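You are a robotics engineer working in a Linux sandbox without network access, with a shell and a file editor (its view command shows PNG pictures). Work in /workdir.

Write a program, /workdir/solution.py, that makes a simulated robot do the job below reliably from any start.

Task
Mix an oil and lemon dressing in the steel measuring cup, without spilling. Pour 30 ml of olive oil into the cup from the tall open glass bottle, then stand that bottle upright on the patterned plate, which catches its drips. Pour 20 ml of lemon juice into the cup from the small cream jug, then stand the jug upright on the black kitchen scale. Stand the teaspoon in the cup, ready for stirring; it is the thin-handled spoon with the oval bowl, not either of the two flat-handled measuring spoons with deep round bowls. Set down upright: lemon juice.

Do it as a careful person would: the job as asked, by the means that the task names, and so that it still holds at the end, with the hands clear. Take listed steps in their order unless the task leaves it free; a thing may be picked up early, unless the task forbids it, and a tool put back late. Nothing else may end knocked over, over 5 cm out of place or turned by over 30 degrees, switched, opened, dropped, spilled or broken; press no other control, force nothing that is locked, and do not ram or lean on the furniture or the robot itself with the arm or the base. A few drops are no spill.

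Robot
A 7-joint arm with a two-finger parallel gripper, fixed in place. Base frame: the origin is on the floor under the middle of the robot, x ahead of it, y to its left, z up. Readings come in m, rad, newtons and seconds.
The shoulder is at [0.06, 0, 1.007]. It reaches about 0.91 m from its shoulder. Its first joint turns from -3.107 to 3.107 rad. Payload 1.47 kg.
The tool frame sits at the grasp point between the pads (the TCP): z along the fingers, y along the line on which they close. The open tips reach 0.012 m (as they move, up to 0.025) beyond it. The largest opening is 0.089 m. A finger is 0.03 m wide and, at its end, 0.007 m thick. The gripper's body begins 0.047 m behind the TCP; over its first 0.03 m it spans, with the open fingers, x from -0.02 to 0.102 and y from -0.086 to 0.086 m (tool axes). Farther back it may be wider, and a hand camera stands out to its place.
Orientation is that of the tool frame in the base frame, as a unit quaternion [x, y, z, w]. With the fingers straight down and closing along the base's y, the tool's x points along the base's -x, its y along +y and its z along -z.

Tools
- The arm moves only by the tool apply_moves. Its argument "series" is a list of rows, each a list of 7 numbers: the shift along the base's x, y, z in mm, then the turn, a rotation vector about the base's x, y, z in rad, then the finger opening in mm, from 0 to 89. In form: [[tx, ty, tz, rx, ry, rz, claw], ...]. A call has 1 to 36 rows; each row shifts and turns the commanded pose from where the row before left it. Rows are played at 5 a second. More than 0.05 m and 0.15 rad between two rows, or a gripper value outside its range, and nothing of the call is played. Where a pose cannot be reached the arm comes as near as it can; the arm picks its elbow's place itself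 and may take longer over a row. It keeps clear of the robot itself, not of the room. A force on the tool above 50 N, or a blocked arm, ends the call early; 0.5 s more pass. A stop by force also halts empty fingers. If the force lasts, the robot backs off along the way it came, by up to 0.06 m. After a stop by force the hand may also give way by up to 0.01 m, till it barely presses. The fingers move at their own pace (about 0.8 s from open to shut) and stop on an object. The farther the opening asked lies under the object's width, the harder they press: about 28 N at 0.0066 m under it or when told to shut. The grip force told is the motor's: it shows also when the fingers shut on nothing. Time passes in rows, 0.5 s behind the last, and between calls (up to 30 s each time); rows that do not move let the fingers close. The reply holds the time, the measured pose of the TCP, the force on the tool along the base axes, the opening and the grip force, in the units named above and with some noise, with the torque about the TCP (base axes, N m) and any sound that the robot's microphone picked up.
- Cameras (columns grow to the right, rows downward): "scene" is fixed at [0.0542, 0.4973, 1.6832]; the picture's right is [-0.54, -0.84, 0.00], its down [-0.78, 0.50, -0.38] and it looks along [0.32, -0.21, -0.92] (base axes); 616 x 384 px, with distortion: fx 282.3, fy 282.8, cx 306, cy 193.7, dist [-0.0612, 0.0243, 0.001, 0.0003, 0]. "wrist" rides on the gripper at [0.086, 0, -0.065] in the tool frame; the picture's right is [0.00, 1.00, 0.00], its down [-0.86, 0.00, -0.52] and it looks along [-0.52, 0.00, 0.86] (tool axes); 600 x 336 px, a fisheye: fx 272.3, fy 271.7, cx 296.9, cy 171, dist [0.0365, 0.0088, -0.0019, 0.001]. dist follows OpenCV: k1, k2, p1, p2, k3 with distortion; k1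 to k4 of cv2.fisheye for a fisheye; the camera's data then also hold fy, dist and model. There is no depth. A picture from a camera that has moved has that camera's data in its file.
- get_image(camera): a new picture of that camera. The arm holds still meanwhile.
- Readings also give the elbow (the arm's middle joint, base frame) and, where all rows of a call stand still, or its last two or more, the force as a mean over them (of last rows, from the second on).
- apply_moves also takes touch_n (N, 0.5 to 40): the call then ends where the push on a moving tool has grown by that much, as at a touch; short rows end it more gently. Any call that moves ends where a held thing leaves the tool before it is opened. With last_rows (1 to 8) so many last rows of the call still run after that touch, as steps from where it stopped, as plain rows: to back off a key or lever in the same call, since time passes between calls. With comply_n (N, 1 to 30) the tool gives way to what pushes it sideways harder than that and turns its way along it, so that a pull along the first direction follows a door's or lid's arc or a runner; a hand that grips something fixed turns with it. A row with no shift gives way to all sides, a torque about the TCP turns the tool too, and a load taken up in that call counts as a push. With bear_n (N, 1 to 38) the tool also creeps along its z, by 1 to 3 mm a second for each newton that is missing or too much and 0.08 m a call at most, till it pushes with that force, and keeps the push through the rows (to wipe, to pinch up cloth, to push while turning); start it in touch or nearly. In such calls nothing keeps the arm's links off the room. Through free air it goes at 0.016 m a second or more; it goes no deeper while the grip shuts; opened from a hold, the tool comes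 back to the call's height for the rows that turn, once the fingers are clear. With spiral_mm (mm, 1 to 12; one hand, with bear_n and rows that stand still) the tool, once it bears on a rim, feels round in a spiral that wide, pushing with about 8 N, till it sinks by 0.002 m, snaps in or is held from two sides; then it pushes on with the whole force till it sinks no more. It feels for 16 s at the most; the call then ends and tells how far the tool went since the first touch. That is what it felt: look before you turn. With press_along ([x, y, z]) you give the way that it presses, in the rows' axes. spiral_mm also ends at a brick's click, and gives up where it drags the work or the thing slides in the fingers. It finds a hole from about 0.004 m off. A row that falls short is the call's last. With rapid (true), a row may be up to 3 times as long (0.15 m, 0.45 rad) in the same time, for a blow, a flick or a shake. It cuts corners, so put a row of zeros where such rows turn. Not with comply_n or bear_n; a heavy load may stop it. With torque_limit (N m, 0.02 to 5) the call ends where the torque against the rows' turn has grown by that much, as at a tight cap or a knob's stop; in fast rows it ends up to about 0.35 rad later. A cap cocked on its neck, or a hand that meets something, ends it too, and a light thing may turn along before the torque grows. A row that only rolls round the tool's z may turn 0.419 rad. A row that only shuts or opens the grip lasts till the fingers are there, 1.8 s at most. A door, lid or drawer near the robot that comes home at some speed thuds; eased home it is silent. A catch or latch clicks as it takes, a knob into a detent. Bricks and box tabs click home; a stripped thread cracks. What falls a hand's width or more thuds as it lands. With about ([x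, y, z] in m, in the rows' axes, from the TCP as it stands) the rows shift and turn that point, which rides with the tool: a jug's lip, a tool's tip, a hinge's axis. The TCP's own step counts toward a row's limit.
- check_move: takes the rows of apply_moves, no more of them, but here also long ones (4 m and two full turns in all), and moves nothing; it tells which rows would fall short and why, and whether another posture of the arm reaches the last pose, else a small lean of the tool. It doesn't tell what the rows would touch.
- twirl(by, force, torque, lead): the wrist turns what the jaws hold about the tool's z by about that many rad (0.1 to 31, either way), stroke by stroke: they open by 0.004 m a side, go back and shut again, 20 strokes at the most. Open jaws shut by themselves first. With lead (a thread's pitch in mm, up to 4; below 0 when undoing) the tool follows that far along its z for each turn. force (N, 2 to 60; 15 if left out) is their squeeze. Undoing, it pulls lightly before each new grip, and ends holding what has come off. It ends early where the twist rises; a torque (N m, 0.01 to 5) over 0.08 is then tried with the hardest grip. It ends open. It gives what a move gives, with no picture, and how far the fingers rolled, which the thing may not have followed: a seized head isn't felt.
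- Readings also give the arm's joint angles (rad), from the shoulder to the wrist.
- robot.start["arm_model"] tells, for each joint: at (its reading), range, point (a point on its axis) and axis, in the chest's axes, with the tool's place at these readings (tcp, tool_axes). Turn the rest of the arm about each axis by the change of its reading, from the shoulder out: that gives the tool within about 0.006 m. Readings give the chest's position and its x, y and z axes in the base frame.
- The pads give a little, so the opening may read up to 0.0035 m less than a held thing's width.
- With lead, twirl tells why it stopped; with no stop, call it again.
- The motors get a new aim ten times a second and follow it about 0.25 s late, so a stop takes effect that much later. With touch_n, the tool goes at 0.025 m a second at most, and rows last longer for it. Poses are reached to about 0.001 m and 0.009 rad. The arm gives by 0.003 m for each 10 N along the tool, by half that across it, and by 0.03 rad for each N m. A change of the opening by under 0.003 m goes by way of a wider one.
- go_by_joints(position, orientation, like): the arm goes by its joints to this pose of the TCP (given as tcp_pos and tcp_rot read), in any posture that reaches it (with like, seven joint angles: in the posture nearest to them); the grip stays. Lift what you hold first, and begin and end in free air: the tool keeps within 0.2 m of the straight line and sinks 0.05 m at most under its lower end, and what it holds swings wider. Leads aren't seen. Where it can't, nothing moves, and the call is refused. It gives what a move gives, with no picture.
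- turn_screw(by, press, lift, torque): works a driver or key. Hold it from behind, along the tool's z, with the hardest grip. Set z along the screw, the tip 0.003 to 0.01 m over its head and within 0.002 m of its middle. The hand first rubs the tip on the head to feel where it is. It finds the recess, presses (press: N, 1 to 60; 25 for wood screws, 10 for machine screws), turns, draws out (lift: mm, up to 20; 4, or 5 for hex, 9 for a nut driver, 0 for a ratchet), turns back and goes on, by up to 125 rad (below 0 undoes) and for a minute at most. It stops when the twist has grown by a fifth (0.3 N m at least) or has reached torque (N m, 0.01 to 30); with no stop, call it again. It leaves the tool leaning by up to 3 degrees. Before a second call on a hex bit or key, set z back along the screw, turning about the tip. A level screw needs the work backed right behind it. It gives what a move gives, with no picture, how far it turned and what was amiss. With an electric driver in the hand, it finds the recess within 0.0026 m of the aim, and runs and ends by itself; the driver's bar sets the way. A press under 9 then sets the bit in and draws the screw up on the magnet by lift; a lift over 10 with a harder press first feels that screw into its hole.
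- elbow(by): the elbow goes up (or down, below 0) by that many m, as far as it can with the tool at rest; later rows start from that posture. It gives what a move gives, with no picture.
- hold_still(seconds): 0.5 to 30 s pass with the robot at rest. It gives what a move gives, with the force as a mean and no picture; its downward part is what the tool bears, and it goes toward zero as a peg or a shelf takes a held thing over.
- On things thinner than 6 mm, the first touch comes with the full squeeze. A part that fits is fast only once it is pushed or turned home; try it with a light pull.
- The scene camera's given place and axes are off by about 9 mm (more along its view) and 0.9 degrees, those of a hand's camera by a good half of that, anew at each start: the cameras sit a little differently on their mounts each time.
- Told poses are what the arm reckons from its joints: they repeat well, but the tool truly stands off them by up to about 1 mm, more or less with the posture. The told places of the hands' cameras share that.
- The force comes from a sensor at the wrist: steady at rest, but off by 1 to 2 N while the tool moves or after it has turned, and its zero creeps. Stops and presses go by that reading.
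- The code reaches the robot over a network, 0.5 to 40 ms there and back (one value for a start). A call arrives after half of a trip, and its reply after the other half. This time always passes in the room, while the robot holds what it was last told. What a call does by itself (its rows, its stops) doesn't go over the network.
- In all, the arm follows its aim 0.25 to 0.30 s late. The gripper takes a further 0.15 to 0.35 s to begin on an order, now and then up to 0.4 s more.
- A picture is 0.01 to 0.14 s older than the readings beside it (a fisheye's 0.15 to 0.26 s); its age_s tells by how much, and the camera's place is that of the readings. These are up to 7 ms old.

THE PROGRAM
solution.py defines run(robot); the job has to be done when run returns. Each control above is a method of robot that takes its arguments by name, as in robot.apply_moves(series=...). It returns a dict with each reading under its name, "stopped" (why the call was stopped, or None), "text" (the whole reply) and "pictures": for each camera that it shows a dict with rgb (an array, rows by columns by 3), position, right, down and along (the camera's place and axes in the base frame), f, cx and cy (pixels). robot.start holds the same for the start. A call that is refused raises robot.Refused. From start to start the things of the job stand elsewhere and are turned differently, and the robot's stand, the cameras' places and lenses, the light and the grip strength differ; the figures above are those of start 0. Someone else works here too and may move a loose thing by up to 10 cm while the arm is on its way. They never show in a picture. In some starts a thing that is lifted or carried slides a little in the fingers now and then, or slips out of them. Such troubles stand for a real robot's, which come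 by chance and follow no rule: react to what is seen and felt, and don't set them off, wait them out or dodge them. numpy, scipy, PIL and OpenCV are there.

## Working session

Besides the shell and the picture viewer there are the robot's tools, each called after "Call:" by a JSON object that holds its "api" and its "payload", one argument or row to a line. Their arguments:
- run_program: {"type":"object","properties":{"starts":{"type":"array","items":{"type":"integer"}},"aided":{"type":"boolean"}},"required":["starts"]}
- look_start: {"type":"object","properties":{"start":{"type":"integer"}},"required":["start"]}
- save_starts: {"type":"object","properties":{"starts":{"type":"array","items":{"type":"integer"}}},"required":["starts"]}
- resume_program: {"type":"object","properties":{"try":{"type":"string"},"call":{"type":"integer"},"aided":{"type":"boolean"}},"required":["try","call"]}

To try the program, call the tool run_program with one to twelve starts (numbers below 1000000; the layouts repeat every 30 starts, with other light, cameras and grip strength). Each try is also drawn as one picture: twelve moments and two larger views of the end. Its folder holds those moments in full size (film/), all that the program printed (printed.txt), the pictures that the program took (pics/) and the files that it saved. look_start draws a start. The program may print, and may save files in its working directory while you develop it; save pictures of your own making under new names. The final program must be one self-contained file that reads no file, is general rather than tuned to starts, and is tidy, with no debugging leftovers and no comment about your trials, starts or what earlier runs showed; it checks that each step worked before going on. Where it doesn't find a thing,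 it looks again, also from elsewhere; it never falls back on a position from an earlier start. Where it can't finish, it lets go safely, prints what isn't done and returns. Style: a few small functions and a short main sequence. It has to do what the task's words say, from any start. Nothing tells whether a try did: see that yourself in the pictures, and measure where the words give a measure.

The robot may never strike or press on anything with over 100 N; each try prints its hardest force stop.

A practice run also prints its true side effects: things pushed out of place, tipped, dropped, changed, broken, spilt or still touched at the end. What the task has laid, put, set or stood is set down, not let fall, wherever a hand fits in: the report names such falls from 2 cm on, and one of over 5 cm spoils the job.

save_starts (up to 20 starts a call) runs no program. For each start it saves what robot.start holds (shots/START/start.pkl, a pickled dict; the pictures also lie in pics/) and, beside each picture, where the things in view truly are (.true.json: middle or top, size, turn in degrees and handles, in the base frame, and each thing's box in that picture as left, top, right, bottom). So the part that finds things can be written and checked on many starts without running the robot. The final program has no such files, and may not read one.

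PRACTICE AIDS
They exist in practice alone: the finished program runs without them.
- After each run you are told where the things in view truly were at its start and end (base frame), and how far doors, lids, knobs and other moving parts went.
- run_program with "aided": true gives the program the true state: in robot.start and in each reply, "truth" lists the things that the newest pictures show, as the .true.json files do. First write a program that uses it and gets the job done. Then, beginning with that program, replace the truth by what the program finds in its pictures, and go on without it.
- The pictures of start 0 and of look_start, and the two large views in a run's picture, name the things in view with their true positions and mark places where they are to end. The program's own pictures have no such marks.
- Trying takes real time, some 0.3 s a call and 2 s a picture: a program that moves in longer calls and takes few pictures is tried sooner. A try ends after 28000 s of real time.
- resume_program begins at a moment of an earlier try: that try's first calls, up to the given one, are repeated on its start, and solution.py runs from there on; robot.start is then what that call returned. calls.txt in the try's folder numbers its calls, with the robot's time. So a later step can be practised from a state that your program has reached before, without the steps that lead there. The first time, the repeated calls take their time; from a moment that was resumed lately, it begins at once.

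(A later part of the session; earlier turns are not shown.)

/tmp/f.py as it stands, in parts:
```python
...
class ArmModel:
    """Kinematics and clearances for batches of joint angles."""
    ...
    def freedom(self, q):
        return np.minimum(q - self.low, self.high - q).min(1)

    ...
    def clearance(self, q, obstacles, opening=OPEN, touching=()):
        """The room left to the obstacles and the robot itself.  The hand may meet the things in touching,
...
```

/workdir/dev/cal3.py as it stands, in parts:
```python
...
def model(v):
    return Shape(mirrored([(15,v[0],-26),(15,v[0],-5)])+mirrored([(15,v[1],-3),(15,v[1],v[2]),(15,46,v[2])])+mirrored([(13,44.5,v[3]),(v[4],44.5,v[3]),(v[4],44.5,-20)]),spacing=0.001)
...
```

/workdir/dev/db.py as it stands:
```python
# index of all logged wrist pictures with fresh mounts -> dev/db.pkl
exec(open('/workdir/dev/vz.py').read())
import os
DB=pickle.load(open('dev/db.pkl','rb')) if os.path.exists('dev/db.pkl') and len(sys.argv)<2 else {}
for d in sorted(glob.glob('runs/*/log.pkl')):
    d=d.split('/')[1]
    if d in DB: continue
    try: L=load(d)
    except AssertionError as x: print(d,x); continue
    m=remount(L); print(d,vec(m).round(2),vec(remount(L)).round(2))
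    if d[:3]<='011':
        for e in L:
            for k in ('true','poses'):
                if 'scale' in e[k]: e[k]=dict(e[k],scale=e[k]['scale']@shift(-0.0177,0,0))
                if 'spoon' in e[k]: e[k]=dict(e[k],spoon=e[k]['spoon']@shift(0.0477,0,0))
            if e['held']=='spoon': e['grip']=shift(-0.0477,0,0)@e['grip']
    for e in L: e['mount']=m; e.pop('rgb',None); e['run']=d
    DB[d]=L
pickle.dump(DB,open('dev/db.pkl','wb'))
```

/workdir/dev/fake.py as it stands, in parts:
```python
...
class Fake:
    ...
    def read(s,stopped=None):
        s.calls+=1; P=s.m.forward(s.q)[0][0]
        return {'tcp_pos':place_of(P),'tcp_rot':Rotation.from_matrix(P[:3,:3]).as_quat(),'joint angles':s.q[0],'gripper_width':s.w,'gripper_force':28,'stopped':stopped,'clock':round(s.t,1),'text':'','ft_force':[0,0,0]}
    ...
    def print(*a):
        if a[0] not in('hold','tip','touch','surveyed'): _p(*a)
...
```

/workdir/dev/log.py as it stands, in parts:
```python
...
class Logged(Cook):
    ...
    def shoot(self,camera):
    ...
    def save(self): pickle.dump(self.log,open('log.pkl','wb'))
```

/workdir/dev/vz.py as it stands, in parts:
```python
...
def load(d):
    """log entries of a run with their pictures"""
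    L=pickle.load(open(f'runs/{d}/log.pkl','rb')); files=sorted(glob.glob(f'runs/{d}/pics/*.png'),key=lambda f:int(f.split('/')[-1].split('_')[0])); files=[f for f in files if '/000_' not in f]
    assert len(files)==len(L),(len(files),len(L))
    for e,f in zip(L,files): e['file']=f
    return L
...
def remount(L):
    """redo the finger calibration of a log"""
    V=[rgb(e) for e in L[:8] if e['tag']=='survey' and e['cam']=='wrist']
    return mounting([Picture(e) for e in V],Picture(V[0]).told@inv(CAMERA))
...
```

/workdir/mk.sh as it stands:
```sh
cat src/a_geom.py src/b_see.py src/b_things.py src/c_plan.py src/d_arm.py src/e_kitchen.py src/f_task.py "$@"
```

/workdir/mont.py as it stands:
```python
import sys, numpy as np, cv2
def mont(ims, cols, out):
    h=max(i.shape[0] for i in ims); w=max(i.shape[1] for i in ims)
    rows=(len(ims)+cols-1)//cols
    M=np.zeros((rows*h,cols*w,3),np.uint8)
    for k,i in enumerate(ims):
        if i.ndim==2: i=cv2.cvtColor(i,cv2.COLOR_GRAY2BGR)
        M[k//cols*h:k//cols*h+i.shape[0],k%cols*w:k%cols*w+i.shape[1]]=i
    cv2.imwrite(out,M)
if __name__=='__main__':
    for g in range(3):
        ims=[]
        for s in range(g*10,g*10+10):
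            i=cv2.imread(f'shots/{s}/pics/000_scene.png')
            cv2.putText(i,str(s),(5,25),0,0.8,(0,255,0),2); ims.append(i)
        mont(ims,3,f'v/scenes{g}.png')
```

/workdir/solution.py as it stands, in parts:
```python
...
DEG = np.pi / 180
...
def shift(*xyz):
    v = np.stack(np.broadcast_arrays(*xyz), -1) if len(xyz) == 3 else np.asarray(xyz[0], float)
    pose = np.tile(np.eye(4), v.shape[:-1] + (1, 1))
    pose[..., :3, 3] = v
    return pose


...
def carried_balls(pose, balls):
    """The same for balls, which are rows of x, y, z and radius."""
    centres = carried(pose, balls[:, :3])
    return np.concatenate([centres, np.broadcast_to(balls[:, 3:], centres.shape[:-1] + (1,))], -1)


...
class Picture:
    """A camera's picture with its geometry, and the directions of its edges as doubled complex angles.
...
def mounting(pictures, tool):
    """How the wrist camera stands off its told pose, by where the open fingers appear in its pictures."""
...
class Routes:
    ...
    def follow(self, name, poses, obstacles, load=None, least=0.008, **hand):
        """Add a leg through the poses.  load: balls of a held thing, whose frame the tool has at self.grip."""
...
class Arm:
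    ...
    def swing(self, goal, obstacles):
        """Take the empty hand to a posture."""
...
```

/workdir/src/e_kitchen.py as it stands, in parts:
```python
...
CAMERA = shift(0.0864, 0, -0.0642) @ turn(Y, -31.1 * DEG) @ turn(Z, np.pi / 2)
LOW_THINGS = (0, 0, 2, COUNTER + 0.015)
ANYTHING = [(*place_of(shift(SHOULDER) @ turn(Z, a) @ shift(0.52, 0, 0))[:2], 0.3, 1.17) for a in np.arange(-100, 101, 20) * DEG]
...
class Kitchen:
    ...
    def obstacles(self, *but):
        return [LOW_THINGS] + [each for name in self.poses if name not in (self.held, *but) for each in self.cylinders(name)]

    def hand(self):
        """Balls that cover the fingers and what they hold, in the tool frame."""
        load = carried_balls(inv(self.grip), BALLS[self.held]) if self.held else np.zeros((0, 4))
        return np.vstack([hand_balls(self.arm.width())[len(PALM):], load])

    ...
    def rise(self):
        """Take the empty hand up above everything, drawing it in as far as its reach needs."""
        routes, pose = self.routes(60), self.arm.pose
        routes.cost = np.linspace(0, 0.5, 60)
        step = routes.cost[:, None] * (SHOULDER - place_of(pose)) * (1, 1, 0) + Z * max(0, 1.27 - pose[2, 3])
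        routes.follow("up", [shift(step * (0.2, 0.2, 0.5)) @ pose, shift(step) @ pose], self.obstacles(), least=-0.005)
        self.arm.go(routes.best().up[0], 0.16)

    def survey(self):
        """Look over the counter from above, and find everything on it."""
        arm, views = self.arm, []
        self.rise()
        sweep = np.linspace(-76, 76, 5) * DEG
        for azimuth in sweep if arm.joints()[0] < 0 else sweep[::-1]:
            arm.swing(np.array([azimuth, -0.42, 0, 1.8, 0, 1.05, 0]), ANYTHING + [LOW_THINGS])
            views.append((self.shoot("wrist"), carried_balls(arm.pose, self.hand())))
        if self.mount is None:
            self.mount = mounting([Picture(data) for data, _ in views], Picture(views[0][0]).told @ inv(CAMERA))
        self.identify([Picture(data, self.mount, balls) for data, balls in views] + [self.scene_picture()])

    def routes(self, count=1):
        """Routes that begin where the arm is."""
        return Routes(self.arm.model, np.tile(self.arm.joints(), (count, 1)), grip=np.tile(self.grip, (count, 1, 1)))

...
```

```bash
cd /workdir && python3 - <<'E'
s=open('src/e_kitchen.py').read()
a=s.index('    def survey(self):'); b=s.index('    def routes(self, count=1):')
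s=s[:a]+'''    def survey(self):
        """Look over the counter from above, and find everything on it."""
        arm, views = self.arm, []
        self.rise()
        sweep = [(azimuth * DEG, -0.4, 0, 1.75, 0, 1.5 if azimuth % 40 else 1.2, 0) for azimuth in range(-80, 81, 20)]
        for joints in sweep if arm.joints()[0] < 0 else sweep[::-1]:
            arm.swing(np.array(joints), ANYTHING + [LOW_THINGS])
            views.append((self.shoot("wrist"), carried_balls(arm.pose, self.hand())))
        if self.mount is None:
            self.mount = mounting([Picture(data) for data, _ in views], Picture(views[0][0]).told @ inv(CAMERA))
        self.identify(views)

'''+s[b:]
open('src/e_kitchen.py','w').write(s)
E
cat > dev/e7.py <<'E'
class Aided(Logged):
    def identify(self,views): pass
def run(robot):
    c=Aided(robot)
    try: c.survey(); c.shoot('scene')
    except Exception: print(traceback.format_exc()[-400:])
    finally: c.save()
E
sh mk.sh dev/log.py dev/e7.py > solution.py; python3 -c "
exec(open('solution.py').read())"
```

```text
(no output)
```

Call:
{"api": "run_program", "payload": {
  "starts": [30,31,32,33,34,35,36,37,38,39,10,11],
  "aided": true
}}

```text
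start 30: the program ran to its end; ended at 21 s after 22 calls; force stops 0; side effects: none; picture: runs/012_start30/film.png
truly, at the start (base frame, m): olive oil bottle middle [0.443, 0.084, 1.034], turned 69.0 degrees; steel measuring cup middle [0.352, 0.181, 0.932], turned -59.0 degrees; salad plate middle [0.317, 0.667, 0.911], turned 120.0 degrees; lemon juice jug middle [0.047, 0.535, 0.95], turned -116.0 degrees; kitchen scale pan top [0.582, 0.582, 0.918], turned -45.0 degrees; teaspoon middle [0.59, 0.236, 0.907], turned -127.0 degrees
truly, at the end (base frame, m): olive oil bottle middle [0.443, 0.084, 1.034], turned 69.0 degrees; steel measuring cup middle [0.352, 0.181, 0.932], turned -59.0 degrees; salad plate middle [0.317, 0.667, 0.911], turned 120.0 degrees; lemon juice jug middle [0.047, 0.535, 0.95], turned -116.0 degrees; kitchen scale pan top [0.582, 0.582, 0.918], turned -45.0 degrees; teaspoon middle [0.59, 0.236, 0.907], turned -127.0 degrees
truly, parts that move: kitchen scale tare button slides from 0 (shut) to 2 (open) mm: -0 at the start, -0 to -0 on the way, -0 at the end

start 31: the program ran to its end; ended at 23 s after 23 calls; force stops 0; side effects: none; picture: runs/012_start31/film.png
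truly, at the start (base frame, m): olive oil bottle middle [0.326, -0.327, 1.034], turned -133.0 degrees; steel measuring cup middle [0.328, -0.178, 0.932], turned 1.0 degrees; salad plate middle [0.549, 0.263, 0.911], turned 4.0 degrees; lemon juice jug middle [0.302, 0.068, 0.95], turned 161.0 degrees; kitchen scale pan top [0.751, 0.0, 0.918], turned -90.0 degrees; teaspoon middle [0.557, -0.203, 0.907], turned 17.0 degrees; big measuring spoon middle [0.438, -0.048, 0.909], turned -90.0 degrees; small measuring spoon middle [0.498, -0.047, 0.906], turned -90.0 degrees
truly, at the end (base frame, m): olive oil bottle middle [0.326, -0.327, 1.034], turned -133.0 degrees; steel measuring cup middle [0.328, -0.178, 0.932], turned 1.0 degrees; salad plate middle [0.549, 0.263, 0.911], turned 4.0 degrees; lemon juice jug middle [0.302, 0.068, 0.95], turned 161.0 degrees; kitchen scale pan top [0.751, 0.0, 0.918], turned -90.0 degrees; teaspoon middle [0.557, -0.203, 0.907], turned 17.0 degrees
truly, parts that move: kitchen scale tare button slides from 0 (shut) to 2 (open) mm: -0 at the start, -0 to -0 on the way, -0 at the end

start 32: the program ran to its end; ended at 23 s after 23 calls; force stops 0; side effects: none; picture: runs/012_start32/film.png
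truly, at the start (base frame, m): olive oil bottle middle [0.319, -0.366, 1.034], turned 166.0 degrees; steel measuring cup middle [0.376, -0.084, 0.932], turned -4.0 degrees; salad plate middle [0.665, 0.361, 0.911], turned -100.0 degrees; lemon juice jug middle [0.339, 0.281, 0.95], turned 76.0 degrees; kitchen scale pan top [0.826, 0.1, 0.918], turned -90.0 degrees; teaspoon middle [0.698, -0.15, 0.907], turned -87.0 degrees; big measuring spoon middle [0.513, 0.052, 0.909], turned -90.0 degrees; small measuring spoon middle [0.573, 0.053, 0.906], turned -90.0 degrees
truly, at the end (base frame, m): olive oil bottle middle [0.319, -0.366, 1.034], turned 166.0 degrees; steel measuring cup middle [0.376, -0.084, 0.932], turned -4.0 degrees; salad plate middle [0.665, 0.361, 0.911], turned -100.0 degrees; lemon juice jug middle [0.339, 0.281, 0.95], turned 76.0 degrees; kitchen scale pan top [0.826, 0.1, 0.918], turned -90.0 degrees; teaspoon middle [0.698, -0.15, 0.907], turned -87.0 degrees
truly, parts that move: kitchen scale tare button slides from 0 (shut) to 2 (open) mm: -0 at the start, -0 to -0 on the way, -0 at the end

start 33: the program ran to its end; ended at 0 s after 0 calls; force stops 0; side effects: none; picture: runs/012_start33/film.png
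truly, at the start (base frame, m): olive oil bottle middle [0.304, 0.106, 1.034], turned -38.0 degrees; steel measuring cup middle [0.194, 0.309, 0.932], turned 33.0 degrees; salad plate middle [0.265, 0.654, 0.911], turned -45.0 degrees; lemon juice jug middle [0.015, 0.591, 0.95], turned -92.0 degrees; kitchen scale pan top [0.582, 0.66, 0.918], turned -45.0 degrees; teaspoon middle [0.525, 0.26, 0.907], turned -19.0 degrees
truly, at the end (base frame, m): olive oil bottle middle [0.304, 0.106, 1.034], turned -38.0 degrees; steel measuring cup middle [0.194, 0.309, 0.932], turned 33.0 degrees; salad plate middle [0.265, 0.654, 0.911], turned -45.0 degrees; lemon juice jug middle [0.015, 0.591, 0.95], turned -92.0 degrees; kitchen scale pan top [0.582, 0.66, 0.918], turned -45.0 degrees; teaspoon middle [0.525, 0.26, 0.907], turned -19.0 degrees
^^^^^^^^^^^^^^^^^^^^^^^^^^^^^^^^^^^^^^^^^^^^
  File "solution.py", line 435, in follow
    self.keep((error < 2e-3) & (swing < allowed) & (room > least) & (self.freedom > 0.08))
    ~~~~~~~~~^^^^^^^^^^^^^^^^^^^^^^^^^^^^^^^^^^^^^^^^^^^^^^^^^^^^^^^^^^^^^^^^^^^^^^^^^^^^^
  File "solution.py", line 405, in keep
    raise Trouble("the arm has no clear way")
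<run_path>.Trouble: the arm has no clear way

start 34: the program ran to its end; ended at 20 s after 21 calls; force stops 0; side effects: none; picture: runs/012_start34/film.png
truly, at the start (base frame, m): olive oil bottle middle [0.506, 0.137, 1.034], turned 134.0 degrees; steel measuring cup middle [0.348, 0.193, 0.932], turned -44.0 degrees; salad plate middle [0.327, 0.65, 0.911], turned -132.0 degrees; lemon juice jug middle [0.168, 0.389, 0.95], turned -46.0 degrees; kitchen scale pan top [0.575, 0.576, 0.918], turned -45.0 degrees; teaspoon middle [0.626, 0.338, 0.907], turned -92.0 degrees
truly, at the end (base frame, m): olive oil bottle middle [0.506, 0.137, 1.034], turned 134.0 degrees; steel measuring cup middle [0.348, 0.193, 0.932], turned -44.0 degrees; salad plate middle [0.327, 0.65, 0.911], turned -132.0 degrees; lemon juice jug middle [0.168, 0.389, 0.95], turned -46.0 degrees; kitchen scale pan top [0.575, 0.576, 0.918], turned -45.0 degrees; teaspoon middle [0.626, 0.338, 0.907], turned -92.0 degrees
truly, parts that move: kitchen scale tare button slides from 0 (shut) to 2 (open) mm: -0 at the start, -0 to -0 on the way, -0 at the end

start 35: the program ran to its end; ended at 21 s after 22 calls; force stops 0; side effects: none; picture: runs/012_start35/film.png
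truly, at the start (base frame, m): olive oil bottle middle [0.496, 0.112, 1.034], turned -66.0 degrees; steel measuring cup middle [0.296, 0.294, 0.932], turned -93.0 degrees; salad plate middle [0.277, 0.566, 0.911], turned -45.0 degrees; lemon juice jug middle [0.065, 0.379, 0.95], turned -45.0 degrees; kitchen scale pan top [0.597, 0.644, 0.918], turned -45.0 degrees; teaspoon middle [0.628, 0.448, 0.907], turned -139.0 degrees; big measuring spoon middle [0.41, 0.389, 0.909], turned -45.0 degrees
truly, at the end (base frame, m): olive oil bottle middle [0.496, 0.112, 1.034], turned -66.0 degrees; steel measuring cup middle [0.296, 0.294, 0.932], turned -93.0 degrees; salad plate middle [0.277, 0.566, 0.911], turned -45.0 degrees; lemon juice jug middle [0.065, 0.379, 0.95], turned -45.0 degrees; kitchen scale pan top [0.597, 0.644, 0.918], turned -45.0 degrees; teaspoon middle [0.628, 0.448, 0.907], turned -139.0 degrees

start 36: the program ran to its end; ended at 22 s after 23 calls; force stops 0; side effects: none; picture: runs/012_start36/film.png
truly, at the start (base frame, m): olive oil bottle middle [0.438, -0.352, 1.034], turned 37.0 degrees; steel measuring cup middle [0.427, -0.138, 0.932], turned -58.0 degrees; salad plate middle [0.733, 0.312, 0.911], turned -3.0 degrees; lemon juice jug middle [0.438, 0.151, 0.95], turned -147.0 degrees; kitchen scale pan top [0.878, 0.024, 0.918], turned -90.0 degrees; teaspoon middle [0.615, -0.222, 0.907], turned -150.0 degrees
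truly, at the end (base frame, m): olive oil bottle middle [0.438, -0.352, 1.034], turned 37.0 degrees; steel measuring cup middle [0.427, -0.138, 0.932], turned -58.0 degrees; salad plate middle [0.733, 0.312, 0.911], turned -3.0 degrees; lemon juice jug middle [0.438, 0.151, 0.95], turned -147.0 degrees; kitchen scale pan top [0.878, 0.024, 0.918], turned -90.0 degrees; teaspoon middle [0.615, -0.222, 0.907], turned -150.0 degrees

start 37: the program ran to its end; ended at 24 s after 23 calls; force stops 0; side effects: none; picture: runs/012_start37/film.png
truly, at the start (base frame, m): olive oil bottle middle [0.037, -0.602, 1.034], turned -39.0 degrees; steel measuring cup middle [0.114, -0.371, 0.932], turned -41.0 degrees; salad plate middle [0.576, -0.343, 0.911], turned -135.0 degrees; lemon juice jug middle [0.418, -0.137, 0.95], turned -150.0 degrees; kitchen scale pan top [0.582, -0.66, 0.918], turned -135.0 degrees; teaspoon middle [0.204, -0.647, 0.907], turned -169.0 degrees; big measuring spoon middle [0.327, -0.472, 0.909], turned -135.0 degrees; small measuring spoon middle [0.37, -0.514, 0.906], turned -135.0 degrees; tongs middle [0.736, -0.262, 0.915], turned -45.0 degrees; top drawer middle [0.489, -0.206, 0.779], slid to 0.0 (shut 0.0, open 0.475)
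truly, at the end (base frame, m): olive oil bottle middle [0.037, -0.602, 1.034], turned -39.0 degrees; steel measuring cup middle [0.114, -0.371, 0.932], turned -41.0 degrees; salad plate middle [0.576, -0.343, 0.911], turned -135.0 degrees; lemon juice jug middle [0.418, -0.137, 0.95], turned -150.0 degrees; kitchen scale pan top [0.582, -0.66, 0.918], turned -135.0 degrees; teaspoon middle [0.204, -0.647, 0.907], turned -169.0 degrees
truly, parts that move: top drawer slides from 0 (shut) to 475 (open) mm: 0 at the start, 0 to 0 on the way, 0 at the end

start 38: the program ran to its end; ended at 22 s after 22 calls; force stops 0; side effects: none; picture: runs/012_start38/film.png
truly, at the start (base frame, m): olive oil bottle middle [0.612, 0.077, 1.034], turned 114.0 degrees; steel measuring cup middle [0.286, 0.211, 0.932], turned -145.0 degrees; salad plate middle [0.286, 0.681, 0.911], turned -44.0 degrees; lemon juice jug middle [0.017, 0.473, 0.95], turned -158.0 degrees; kitchen scale pan top [0.591, 0.651, 0.918], turned -45.0 degrees; teaspoon middle [0.562, 0.202, 0.907], turned 41.0 degrees; big measuring spoon middle [0.403, 0.396, 0.909], turned -45.0 degrees; small measuring spoon middle [0.445, 0.438, 0.906], turned -45.0 degrees
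truly, at the end (base frame, m): olive oil bottle middle [0.612, 0.077, 1.034], turned 114.0 degrees; steel measuring cup middle [0.286, 0.211, 0.932], turned -145.0 degrees; salad plate middle [0.286, 0.681, 0.911], turned -44.0 degrees; lemon juice jug middle [0.017, 0.473, 0.95], turned -158.0 degrees; kitchen scale pan top [0.591, 0.651, 0.918], turned -45.0 degrees; teaspoon middle [0.562, 0.202, 0.907], turned 41.0 degrees

start 39: the program ran to its end; ended at 21 s after 21 calls; force stops 0; side effects: none; picture: runs/012_start39/film.png
truly, at the start (base frame, m): olive oil bottle middle [0.525, -0.014, 1.034], turned -168.0 degrees; steel measuring cup middle [0.361, 0.13, 0.932], turned -101.0 degrees; salad plate middle [0.234, 0.62, 0.911], turned -52.0 degrees; lemon juice jug middle [0.07, 0.425, 0.95], turned -6.0 degrees; kitchen scale pan top [0.578, 0.663, 0.918], turned -45.0 degrees; teaspoon middle [0.519, 0.228, 0.907], turned 127.0 degrees
truly, at the end (base frame, m): olive oil bottle middle [0.525, -0.014, 1.034], turned -168.0 degrees; steel measuring cup middle [0.361, 0.13, 0.932], turned -101.0 degrees; salad plate middle [0.234, 0.62, 0.911], turned -52.0 degrees; lemon juice jug middle [0.07, 0.425, 0.95], turned -6.0 degrees; kitchen scale pan top [0.578, 0.663, 0.918], turned -45.0 degrees; teaspoon middle [0.519, 0.228, 0.907], turned 127.0 degrees

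start 10: the program ran to its end; ended at 23 s after 23 calls; force stops 0; side effects: none; picture: runs/012_start10/film.png
truly, at the start (base frame, m): olive oil bottle middle [0.382, -0.589, 1.034], turned 59.0 degrees; steel measuring cup middle [0.323, -0.278, 0.932], turned -155.0 degrees; salad plate middle [0.653, 0.147, 0.911], turned 7.0 degrees; lemon juice jug middle [0.455, 0.013, 0.95], turned 93.0 degrees; kitchen scale pan top [0.878, -0.148, 0.918], turned -90.0 degrees; teaspoon middle [0.696, -0.425, 0.907], turned 11.0 degrees; big measuring spoon middle [0.565, -0.196, 0.909], turned -90.0 degrees; small measuring spoon middle [0.625, -0.195, 0.906], turned -90.0 degrees
truly, at the end (base frame, m): olive oil bottle middle [0.382, -0.589, 1.034], turned 59.0 degrees; steel measuring cup middle [0.323, -0.278, 0.932], turned -155.0 degrees; salad plate middle [0.653, 0.147, 0.911], turned 7.0 degrees; lemon juice jug middle [0.455, 0.013, 0.95], turned 93.0 degrees; kitchen scale pan top [0.878, -0.148, 0.918], turned -90.0 degrees; teaspoon middle [0.696, -0.425, 0.907], turned 11.0 degrees

start 11: the program ran to its end; ended at 22 s after 22 calls; force stops 0; side effects: none; picture: runs/012_start11/film.png
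truly, at the start (base frame, m): olive oil bottle middle [0.504, 0.025, 1.034], turned -71.0 degrees; steel measuring cup middle [0.353, 0.134, 0.932], turned -94.0 degrees; salad plate middle [0.28, 0.635, 0.911], turned -145.0 degrees; lemon juice jug middle [0.003, 0.574, 0.95], turned 149.0 degrees; kitchen scale pan top [0.586, 0.586, 0.918], turned -45.0 degrees; teaspoon middle [0.649, 0.268, 0.907], turned 74.0 degrees
truly, at the end (base frame, m): olive oil bottle middle [0.504, 0.025, 1.034], turned -71.0 degrees; steel measuring cup middle [0.353, 0.134, 0.932], turned -94.0 degrees; salad plate middle [0.28, 0.635, 0.911], turned -145.0 degrees; lemon juice jug middle [0.003, 0.574, 0.95], turned 149.0 degrees; kitchen scale pan top [0.586, 0.586, 0.918], turned -45.0 degrees; teaspoon middle [0.649, 0.268, 0.907], turned 74.0 degrees
truly, parts that move: kitchen scale tare button slides from 0 (shut) to 2 (open) mm: -0 at the start, -0 to -0 on the way, -0 at the end
```

```bash
cd /workdir && cat > /tmp/a.py <<'E'
exec(open('/workdir/dev/vz.py').read())
for S in list(range(28))+list(range(29,40)):
    st=pickle.load(open(f'shots/{S}/start.pkl','rb')); m=ArmModel(st); q=np.array([st['joint angles']])
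    f,c=m.freedom(q)[0],m.clearance(q,[(0,0,2,.915)])[0]
    if f<0.3 or c<0.03 or S==33: print(S,q[0],'free %.2f clear %.3f'%(f,c),st['tcp_pos'])
print(m.low,m.high)
E
python3 /tmp/a.py
```

```text
4 [ 1.386 -0.319  0.012  1.424  0.003  2.037 -1.744] free 0.89 clear 0.013 [0.1105, 0.3008, 1.2782]
23 [-1.389 -0.819  0.524  1.827  0.419  2.025  2.32 ] free 0.73 clear 0.019 [0.3159, -0.0523, 1.2076]
30 [ 1.45  -0.321  0.007  1.442  0.003  2.021 -1.682] free 0.91 clear 0.003 [0.0932, 0.3067, 1.2735]
33 [ 1.539 -0.318  0.016  1.464  0.005  1.995 -1.587] free 0.93 clear -0.015 [0.0622, 0.3144, 1.2661]
34 [ 1.656 -0.124 -0.009  1.365 -0.002  1.901 -1.496] free 0.83 clear 0.002 [0.0306, 0.39, 1.2413]
39 [ 1.527 -0.155  0.019  1.419  0.002  1.876 -1.597] free 0.89 clear 0.015 [0.0683, 0.3856, 1.2352]
[-3.0543 -2.0246 -3.0543  0.53   -3.0543 -1.6581 -3.0543] [3.0543 2.0595 3.0543 3.1591 3.0543 3.1067 3.0543]
```

```bash
cd /workdir && python3 - <<'E'
s=open('src/e_kitchen.py').read()
s=s.replace('''        routes.follow("up", [shift(step * (0.2, 0.2, 0.5)) @ pose, shift(step) @ pose], self.obstacles(), least=-0.005)
''','''        least = min(0, self.arm.model.clearance(routes.q[:1], self.obstacles())[0]) - 0.005
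        routes.follow("up", [shift(step * (0.2, 0.2, 0.5)) @ pose, shift(step) @ pose], self.obstacles(), least=least)
''')
open('src/e_kitchen.py','w').write(s)
E
sh mk.sh dev/log.py dev/e7.py > solution.py
```

```text
(no output)
```

Call:
{"api": "run_program", "payload": {
  "starts": [33,12,13,14,15,16,17,18,19,20,21,22],
  "aided": true
}}

```text
start 33: the program ran to its end; ended at 20 s after 21 calls; force stops 0; side effects: none; picture: runs/013_start33/film.png
truly, at the start (base frame, m): olive oil bottle middle [0.304, 0.106, 1.034], turned -38.0 degrees; steel measuring cup middle [0.194, 0.309, 0.932], turned 33.0 degrees; salad plate middle [0.265, 0.654, 0.911], turned -45.0 degrees; lemon juice jug middle [0.015, 0.591, 0.95], turned -92.0 degrees; kitchen scale pan top [0.582, 0.66, 0.918], turned -45.0 degrees; teaspoon middle [0.525, 0.26, 0.907], turned -19.0 degrees
truly, at the end (base frame, m): olive oil bottle middle [0.304, 0.106, 1.034], turned -38.0 degrees; steel measuring cup middle [0.194, 0.309, 0.932], turned 33.0 degrees; salad plate middle [0.265, 0.654, 0.911], turned -45.0 degrees; lemon juice jug middle [0.015, 0.591, 0.95], turned -92.0 degrees; kitchen scale pan top [0.582, 0.66, 0.918], turned -45.0 degrees; teaspoon middle [0.525, 0.26, 0.907], turned -19.0 degrees

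start 12: the program ran to its end; ended at 23 s after 23 calls; force stops 0; side effects: none; picture: runs/013_start12/film.png
truly, at the start (base frame, m): olive oil bottle middle [0.345, -0.265, 1.034], turned -162.0 degrees; steel measuring cup middle [0.458, -0.142, 0.932], turned 82.0 degrees; salad plate middle [0.728, 0.196, 0.911], turned 143.0 degrees; lemon juice jug middle [0.399, 0.094, 0.95], turned -148.0 degrees; kitchen scale pan top [0.878, -0.074, 0.918], turned -90.0 degrees; teaspoon middle [0.626, -0.357, 0.907], turned -145.0 degrees; big measuring spoon middle [0.565, -0.122, 0.909], turned -90.0 degrees
truly, at the end (base frame, m): olive oil bottle middle [0.345, -0.265, 1.034], turned -162.0 degrees; steel measuring cup middle [0.458, -0.142, 0.932], turned 82.0 degrees; salad plate middle [0.728, 0.196, 0.911], turned 143.0 degrees; lemon juice jug middle [0.399, 0.094, 0.95], turned -148.0 degrees; kitchen scale pan top [0.878, -0.074, 0.918], turned -90.0 degrees; teaspoon middle [0.626, -0.357, 0.907], turned -145.0 degrees

start 13: the program ran to its end; ended at 21 s after 22 calls; force stops 0; side effects: none; picture: runs/013_start13/film.png
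truly, at the start (base frame, m): olive oil bottle middle [0.303, -0.439, 1.034], turned 31.0 degrees; steel measuring cup middle [0.401, -0.241, 0.932], turned 34.0 degrees; salad plate middle [0.736, 0.296, 0.911], turned 76.0 degrees; lemon juice jug middle [0.434, 0.395, 0.95], turned 72.0 degrees; kitchen scale pan top [0.878, 0.009, 0.918], turned -90.0 degrees; teaspoon middle [0.656, -0.214, 0.907], turned -97.0 degrees
truly, at the end (base frame, m): olive oil bottle middle [0.303, -0.439, 1.034], turned 31.0 degrees; steel measuring cup middle [0.401, -0.241, 0.932], turned 34.0 degrees; salad plate middle [0.736, 0.296, 0.911], turned 76.0 degrees; lemon juice jug middle [0.434, 0.395, 0.95], turned 72.0 degrees; kitchen scale pan top [0.878, 0.009, 0.918], turned -90.0 degrees; teaspoon middle [0.656, -0.214, 0.907], turned -97.0 degrees

start 14: the program ran to its end; ended at 22 s after 23 calls; force stops 0; side effects: none; picture: runs/013_start14/film.png
truly, at the start (base frame, m): olive oil bottle middle [0.412, 0.036, 1.034], turned 121.0 degrees; steel measuring cup middle [0.22, 0.263, 0.932], turned 93.0 degrees; salad plate middle [0.274, 0.61, 0.911], turned -123.0 degrees; lemon juice jug middle [0.096, 0.408, 0.95], turned -112.0 degrees; kitchen scale pan top [0.572, 0.572, 0.918], turned -45.0 degrees; teaspoon middle [0.6, 0.265, 0.907], turned 5.0 degrees; big measuring spoon middle [0.384, 0.317, 0.909], turned -45.0 degrees
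truly, at the end (base frame, m): olive oil bottle middle [0.412, 0.036, 1.034], turned 121.0 degrees; steel measuring cup middle [0.22, 0.263, 0.932], turned 93.0 degrees; salad plate middle [0.274, 0.61, 0.911], turned -123.0 degrees; lemon juice jug middle [0.096, 0.408, 0.95], turned -112.0 degrees; kitchen scale pan top [0.572, 0.572, 0.918], turned -45.0 degrees; teaspoon middle [0.6, 0.265, 0.907], turned 5.0 degrees
truly, parts that move: kitchen scale tare button slides from 0 (shut) to 2 (open) mm: -0 at the start, -0 to -0 on the way, -0 at the end

start 15: the program ran to its end; ended at 22 s after 22 calls; force stops 0; side effects: none; picture: runs/013_start15/film.png
truly, at the start (base frame, m): olive oil bottle middle [0.35, -0.22, 1.034], turned -174.0 degrees; steel measuring cup middle [0.488, -0.215, 0.932], turned -91.0 degrees; salad plate middle [0.705, 0.372, 0.911], turned -87.0 degrees; lemon juice jug middle [0.338, 0.3, 0.95], turned 39.0 degrees; kitchen scale pan top [0.878, 0.021, 0.918], turned -90.0 degrees; teaspoon middle [0.748, -0.25, 0.907], turned 2.0 degrees; big measuring spoon middle [0.565, -0.027, 0.909], turned -90.0 degrees; small measuring spoon middle [0.625, -0.026, 0.906], turned -90.0 degrees
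truly, at the end (base frame, m): olive oil bottle middle [0.35, -0.22, 1.034], turned -174.0 degrees; steel measuring cup middle [0.488, -0.215, 0.932], turned -91.0 degrees; salad plate middle [0.705, 0.372, 0.911], turned -87.0 degrees; lemon juice jug middle [0.338, 0.3, 0.95], turned 39.0 degrees; kitchen scale pan top [0.878, 0.021, 0.918], turned -90.0 degrees; teaspoon middle [0.748, -0.25, 0.907], turned 2.0 degrees

start 16: the program ran to its end; ended at 23 s after 23 calls; force stops 0; side effects: none; picture: runs/013_start16/film.png
truly, at the start (base frame, m): olive oil bottle middle [0.353, -0.616, 1.034], turned 123.0 degrees; steel measuring cup middle [0.32, -0.329, 0.932], turned 26.0 degrees; salad plate middle [0.69, 0.094, 0.911], turned -119.0 degrees; lemon juice jug middle [0.403, -0.083, 0.95], turned 81.0 degrees; kitchen scale pan top [0.878, -0.185, 0.918], turned -90.0 degrees; teaspoon middle [0.57, -0.45, 0.907], turned 88.0 degrees
truly, at the end (base frame, m): salad plate middle [0.69, 0.094, 0.911], turned -119.0 degrees; kitchen scale pan top [0.878, -0.185, 0.918], turned -90.0 degrees

start 17: the program ran to its end; ended at 19 s after 21 calls; force stops 0; side effects: none; picture: runs/013_start17/film.png
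truly, at the start (base frame, m): olive oil bottle middle [0.053, -0.54, 1.034], turned -88.0 degrees; steel measuring cup middle [0.124, -0.305, 0.932], turned -174.0 degrees; salad plate middle [0.56, -0.294, 0.911], turned -139.0 degrees; lemon juice jug middle [0.421, -0.149, 0.95], turned -61.0 degrees; kitchen scale pan top [0.559, -0.612, 0.918], turned -135.0 degrees; teaspoon middle [0.233, -0.608, 0.907], turned -63.0 degrees
truly, at the end (base frame, m): olive oil bottle middle [0.053, -0.54, 1.034], turned -88.0 degrees; steel measuring cup middle [0.124, -0.305, 0.932], turned -174.0 degrees; salad plate middle [0.56, -0.294, 0.911], turned -139.0 degrees; lemon juice jug middle [0.421, -0.149, 0.95], turned -61.0 degrees; kitchen scale pan top [0.559, -0.612, 0.918], turned -135.0 degrees; teaspoon middle [0.233, -0.608, 0.907], turned -63.0 degrees
truly, parts that move: kitchen scale tare button slides from 0 (shut) to 2 (open) mm: -0 at the start, -0 to -0 on the way, -0 at the end

start 18: the program ran to its end; ended at 22 s after 23 calls; force stops 0; side effects: none; picture: runs/013_start18/film.png
truly, at the start (base frame, m): olive oil bottle middle [0.435, -0.147, 1.034], turned 26.0 degrees; steel measuring cup middle [0.36, 0.11, 0.932], turned -85.0 degrees; salad plate middle [0.632, 0.261, 0.911], turned -99.0 degrees; lemon juice jug middle [0.325, 0.392, 0.95], turned 108.0 degrees; kitchen scale pan top [0.937, 0.05, 0.918], turned -90.0 degrees; teaspoon middle [0.572, -0.125, 0.907], turned 167.0 degrees
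truly, at the end (base frame, m): olive oil bottle middle [0.435, -0.147, 1.034], turned 26.0 degrees; steel measuring cup middle [0.36, 0.11, 0.932], turned -85.0 degrees; salad plate middle [0.632, 0.261, 0.911], turned -99.0 degrees; lemon juice jug middle [0.325, 0.392, 0.95], turned 108.0 degrees; kitchen scale pan top [0.937, 0.05, 0.918], turned -90.0 degrees; teaspoon middle [0.572, -0.125, 0.907], turned 167.0 degrees

start 19: the program ran to its end; ended at 22 s after 23 calls; force stops 0; side effects: none; picture: runs/013_start19/film.png
truly, at the start (base frame, m): olive oil bottle middle [0.458, -0.298, 1.034], turned -63.0 degrees; steel measuring cup middle [0.352, 0.122, 0.932], turned -34.0 degrees; salad plate middle [0.728, 0.258, 0.911], turned -170.0 degrees; lemon juice jug middle [0.484, 0.194, 0.95], turned 96.0 degrees; kitchen scale pan top [0.945, 0.0, 0.918], turned -90.0 degrees; teaspoon middle [0.513, -0.063, 0.907], turned -59.0 degrees
truly, at the end (base frame, m): olive oil bottle middle [0.458, -0.298, 1.034], turned -63.0 degrees; steel measuring cup middle [0.352, 0.122, 0.932], turned -34.0 degrees; salad plate middle [0.728, 0.258, 0.911], turned -170.0 degrees; lemon juice jug middle [0.484, 0.194, 0.95], turned 96.0 degrees; kitchen scale pan top [0.945, 0.0, 0.918], turned -90.0 degrees; teaspoon middle [0.513, -0.063, 0.907], turned -59.0 degrees

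start 20: the program ran to its end; ended at 22 s after 23 calls; force stops 0; side effects: none; picture: runs/013_start20/film.png
truly, at the start (base frame, m): olive oil bottle middle [0.527, 0.073, 1.034], turned 67.0 degrees; steel measuring cup middle [0.304, 0.198, 0.932], turned 119.0 degrees; salad plate middle [0.245, 0.845, 0.911], turned 141.0 degrees; lemon juice jug middle [0.183, 0.461, 0.95], turned -26.0 degrees; kitchen scale pan top [0.543, 0.698, 0.918], turned -45.0 degrees; teaspoon middle [0.473, 0.352, 0.907], turned 87.0 degrees
truly, at the end (base frame, m): olive oil bottle middle [0.527, 0.073, 1.034], turned 67.0 degrees; steel measuring cup middle [0.304, 0.198, 0.932], turned 119.0 degrees; salad plate middle [0.245, 0.845, 0.911], turned 141.0 degrees; lemon juice jug middle [0.183, 0.461, 0.95], turned -26.0 degrees; kitchen scale pan top [0.543, 0.698, 0.918], turned -45.0 degrees; teaspoon middle [0.473, 0.352, 0.907], turned 87.0 degrees

start 21: the program ran to its end; ended at 22 s after 22 calls; force stops 0; side effects: none; picture: runs/013_start21/film.png
truly, at the start (base frame, m): olive oil bottle middle [0.402, -0.214, 1.034], turned 112.0 degrees; steel measuring cup middle [0.397, -0.071, 0.932], turned -119.0 degrees; salad plate middle [0.654, 0.17, 0.911], turned -90.0 degrees; lemon juice jug middle [0.447, 0.249, 0.95], turned -37.0 degrees; kitchen scale pan top [0.882, -0.05, 0.918], turned -90.0 degrees; teaspoon middle [0.671, -0.313, 0.907], turned -34.0 degrees
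truly, at the end (base frame, m): olive oil bottle middle [0.402, -0.214, 1.034], turned 112.0 degrees; steel measuring cup middle [0.397, -0.071, 0.932], turned -119.0 degrees; salad plate middle [0.654, 0.17, 0.911], turned -90.0 degrees; lemon juice jug middle [0.447, 0.249, 0.95], turned -37.0 degrees; kitchen scale pan top [0.882, -0.05, 0.918], turned -90.0 degrees; teaspoon middle [0.671, -0.313, 0.907], turned -34.0 degrees

start 22: the program ran to its end; ended at 22 s after 22 calls; force stops 0; side effects: none; picture: runs/013_start22/film.png
truly, at the start (base frame, m): olive oil bottle middle [0.53, 0.127, 1.034], turned 104.0 degrees; steel measuring cup middle [0.297, 0.254, 0.932], turned -138.0 degrees; salad plate middle [0.252, 0.592, 0.911], turned 140.0 degrees; lemon juice jug middle [0.02, 0.504, 0.95], turned 149.0 degrees; kitchen scale pan top [0.571, 0.571, 0.918], turned -45.0 degrees; teaspoon middle [0.585, 0.373, 0.907], turned -127.0 degrees; big measuring spoon middle [0.383, 0.316, 0.909], turned -45.0 degrees; small measuring spoon middle [0.425, 0.358, 0.906], turned -45.0 degrees; kitchen scale tare button middle [0.536, 0.458, 0.919], slid to -0.0 (shut 0.0, open 0.002)
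truly, at the end (base frame, m): olive oil bottle middle [0.53, 0.127, 1.034], turned 104.0 degrees; steel measuring cup middle [0.297, 0.254, 0.932], turned -138.0 degrees; salad plate middle [0.252, 0.592, 0.911], turned 140.0 degrees; lemon juice jug middle [0.02, 0.504, 0.95], turned 149.0 degrees; kitchen scale pan top [0.571, 0.571, 0.918], turned -45.0 degrees; teaspoon middle [0.585, 0.373, 0.907], turned -127.0 degrees
truly, parts that move: kitchen scale tare button slides from 0 (shut) to 2 (open) mm: -0 at the start, -0 to -0 on the way, -0 at the end
```

Call:
{"api": "run_program", "payload": {
  "starts": [23,24,25,26,27,29],
  "aided": true
}}

```text
start 23: the program ran to its end; ended at 22 s after 22 calls; force stops 0; side effects: none; picture: runs/014_start23/film.png
truly, at the start (base frame, m): olive oil bottle middle [0.535, -0.054, 1.034], turned 87.0 degrees; steel measuring cup middle [0.472, 0.113, 0.932], turned 72.0 degrees; salad plate middle [0.26, 0.571, 0.911], turned -45.0 degrees; lemon juice jug middle [0.081, 0.434, 0.95], turned 19.0 degrees; kitchen scale pan top [0.577, 0.577, 0.918], turned -45.0 degrees; teaspoon middle [0.609, 0.25, 0.907], turned 49.0 degrees
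truly, at the end (base frame, m): olive oil bottle middle [0.535, -0.054, 1.034], turned 87.0 degrees; steel measuring cup middle [0.472, 0.113, 0.932], turned 72.0 degrees; salad plate middle [0.26, 0.571, 0.911], turned -45.0 degrees; lemon juice jug middle [0.081, 0.434, 0.95], turned 19.0 degrees; kitchen scale pan top [0.577, 0.577, 0.918], turned -45.0 degrees; teaspoon middle [0.609, 0.25, 0.907], turned 49.0 degrees
truly, parts that move: kitchen scale tare button slides from 0 (shut) to 2 (open) mm: -0 at the start, -0 to -0 on the way, -0 at the end

start 24: the program ran to its end; ended at 22 s after 22 calls; force stops 0; side effects: none; picture: runs/014_start24/film.png
truly, at the start (base frame, m): olive oil bottle middle [0.548, 0.117, 1.034], turned 176.0 degrees; steel measuring cup middle [0.25, 0.185, 0.932], turned -48.0 degrees; salad plate middle [0.306, 0.605, 0.911], turned -148.0 degrees; lemon juice jug middle [0.11, 0.434, 0.95], turned -154.0 degrees; kitchen scale pan top [0.702, 0.54, 0.918], turned -45.0 degrees; teaspoon middle [0.658, 0.158, 0.907], turned -45.0 degrees
truly, at the end (base frame, m): olive oil bottle middle [0.548, 0.117, 1.034], turned 176.0 degrees; steel measuring cup middle [0.25, 0.185, 0.932], turned -48.0 degrees; salad plate middle [0.306, 0.605, 0.911], turned -148.0 degrees; lemon juice jug middle [0.11, 0.434, 0.95], turned -154.0 degrees; kitchen scale pan top [0.702, 0.54, 0.918], turned -45.0 degrees; teaspoon middle [0.658, 0.158, 0.907], turned -45.0 degrees

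start 25: the program ran to its end; ended at 22 s after 22 calls; force stops 0; side effects: none; picture: runs/014_start25/film.png
truly, at the start (base frame, m): olive oil bottle middle [0.017, -0.356, 1.034], turned -98.0 degrees; steel measuring cup middle [0.145, -0.284, 0.932], turned -55.0 degrees; salad plate middle [0.577, -0.221, 0.911], turned 144.0 degrees; lemon juice jug middle [0.467, -0.012, 0.95], turned -97.0 degrees; kitchen scale pan top [0.527, -0.527, 0.918], turned -135.0 degrees; teaspoon middle [0.159, -0.562, 0.907], turned -51.0 degrees; big measuring spoon middle [0.272, -0.339, 0.909], turned -135.0 degrees; small measuring spoon middle [0.315, -0.381, 0.906], turned -135.0 degrees
truly, at the end (base frame, m): olive oil bottle middle [0.017, -0.356, 1.034], turned -98.0 degrees; steel measuring cup middle [0.145, -0.284, 0.932], turned -55.0 degrees; salad plate middle [0.577, -0.221, 0.911], turned 144.0 degrees; lemon juice jug middle [0.467, -0.012, 0.95], turned -97.0 degrees; kitchen scale pan top [0.527, -0.527, 0.918], turned -135.0 degrees; teaspoon middle [0.159, -0.562, 0.907], turned -51.0 degrees
truly, parts that move: kitchen scale tare button slides from 0 (shut) to 2 (open) mm: -0 at the start, -0 to -0 on the way, -0 at the end

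start 26: the program ran to its end; ended at 23 s after 23 calls; force stops 0; side effects: none; picture: runs/014_start26/film.png
truly, at the start (base frame, m): olive oil bottle middle [0.355, -0.453, 1.034], turned 67.0 degrees; steel measuring cup middle [0.375, -0.191, 0.932], turned -2.0 degrees; salad plate middle [0.565, 0.22, 0.911], turned -90.0 degrees; lemon juice jug middle [0.341, 0.35, 0.95], turned -20.0 degrees; kitchen scale pan top [0.793, 0.0, 0.918], turned -90.0 degrees; teaspoon middle [0.648, -0.274, 0.907], turned 149.0 degrees; big measuring spoon middle [0.48, -0.048, 0.909], turned -90.0 degrees; small measuring spoon middle [0.54, -0.047, 0.906], turned -90.0 degrees
truly, at the end (base frame, m): olive oil bottle middle [0.355, -0.453, 1.034], turned 67.0 degrees; steel measuring cup middle [0.375, -0.191, 0.932], turned -2.0 degrees; salad plate middle [0.565, 0.22, 0.911], turned -90.0 degrees; lemon juice jug middle [0.341, 0.35, 0.95], turned -20.0 degrees; kitchen scale pan top [0.793, 0.0, 0.918], turned -90.0 degrees; teaspoon middle [0.648, -0.274, 0.907], turned 149.0 degrees
truly, parts that move: kitchen scale tare button slides from 0 (shut) to 2 (open) mm: -0 at the start, -0 to -0 on the way, -0 at the end

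start 27: the program ran to its end; ended at 22 s after 22 calls; force stops 0; side effects: none; picture: runs/014_start27/film.png
truly, at the start (base frame, m): olive oil bottle middle [0.431, -0.246, 1.034], turned 49.0 degrees; steel measuring cup middle [0.333, -0.105, 0.932], turned 6.0 degrees; salad plate middle [0.594, 0.224, 0.911], turned 7.0 degrees; lemon juice jug middle [0.311, 0.341, 0.95], turned 67.0 degrees; kitchen scale pan top [0.773, 0.0, 0.918], turned -90.0 degrees; teaspoon middle [0.693, -0.234, 0.907], turned -103.0 degrees; big measuring spoon middle [0.46, -0.048, 0.909], turned -90.0 degrees; small measuring spoon middle [0.52, -0.047, 0.906], turned -90.0 degrees; kitchen scale tare button middle [0.669, -0.055, 0.919], slid to -0.0 (shut 0.0, open 0.002)
truly, at the end (base frame, m): olive oil bottle middle [0.431, -0.246, 1.034], turned 49.0 degrees; steel measuring cup middle [0.333, -0.105, 0.932], turned 6.0 degrees; salad plate middle [0.594, 0.224, 0.911], turned 7.0 degrees; lemon juice jug middle [0.311, 0.341, 0.95], turned 67.0 degrees; kitchen scale pan top [0.773, 0.0, 0.918], turned -90.0 degrees; teaspoon middle [0.693, -0.234, 0.907], turned -103.0 degrees
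truly, parts that move: kitchen scale tare button slides from 0 (shut) to 2 (open) mm: -0 at the start, -0 to -0 on the way, -0 at the end

start 29: the program ran to its end; ended at 23 s after 23 calls; force stops 0; side effects: none; picture: runs/014_start29/film.png
truly, at the start (base frame, m): olive oil bottle middle [0.704, -0.085, 1.034], turned 163.0 degrees; steel measuring cup middle [0.447, 0.036, 0.932], turned 167.0 degrees; salad plate middle [0.314, 0.637, 0.911], turned -130.0 degrees; lemon juice jug middle [0.2, 0.32, 0.95], turned -39.0 degrees; kitchen scale pan top [0.647, 0.595, 0.918], turned -45.0 degrees; teaspoon middle [0.582, 0.205, 0.907], turned -98.0 degrees; big measuring spoon middle [0.459, 0.34, 0.909], turned -45.0 degrees; small measuring spoon middle [0.501, 0.383, 0.906], turned -45.0 degrees; kitchen scale tare button middle [0.612, 0.482, 0.919], slid to -0.0 (shut 0.0, open 0.002); salt dish middle [0.721, 0.382, 0.923], turned -45.0 degrees
truly, at the end (base frame, m): olive oil bottle middle [0.704, -0.085, 1.034], turned 163.0 degrees; steel measuring cup middle [0.447, 0.036, 0.932], turned 167.0 degrees; salad plate middle [0.314, 0.637, 0.911], turned -130.0 degrees; lemon juice jug middle [0.2, 0.32, 0.95], turned -39.0 degrees; kitchen scale pan top [0.647, 0.595, 0.918], turned -45.0 degrees; teaspoon middle [0.582, 0.205, 0.907], turned -98.0 degrees
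truly, parts that move: kitchen scale tare button slides from 0 (shut) to 2 (open) mm: -0 at the start, -0 to -0 on the way, -0 at the end
```

```bash
cd /workdir
sed -i 's/for e in L\[:8\] if/for e in L[:9] if/' dev/vz.py; OMP_NUM_THREADS=1 python3 dev/db.py 2>&1 | tail -40
```

```text
012_start10 [-7.8  -4.6  -1.19  0.1   0.04  0.14] [-8.06 -5.34 -1.24 -0.11  0.14  0.28]
012_start11 [ -4.33   2.45 -11.37   0.05  -0.05  -0.06] [ -4.51   2.42 -11.37   0.05   0.04  -0.03]
012_start30 [-0.41  5.77 -3.59 -0.   -0.06 -0.24] [-0.41  5.76 -3.48 -0.05 -0.06 -0.28]
012_start31 [ 2.45 -3.25  4.19  0.07  0.04  0.01] [ 2.05 -3.16  4.08  0.12  0.18 -0.13]
012_start32 [ 0.44  1.23 14.03 -0.1   0.04  0.03] [ 0.33  1.13 14.03 -0.17  0.1   0.04]
Traceback (most recent call last):
  File "/workdir/dev/db.py", line 10, in <module>
    m=remount(L); print(d,vec(m).round(2),vec(remount(L)).round(2))
  File "<string>", line 49, in remount
IndexError: list index out of range
```

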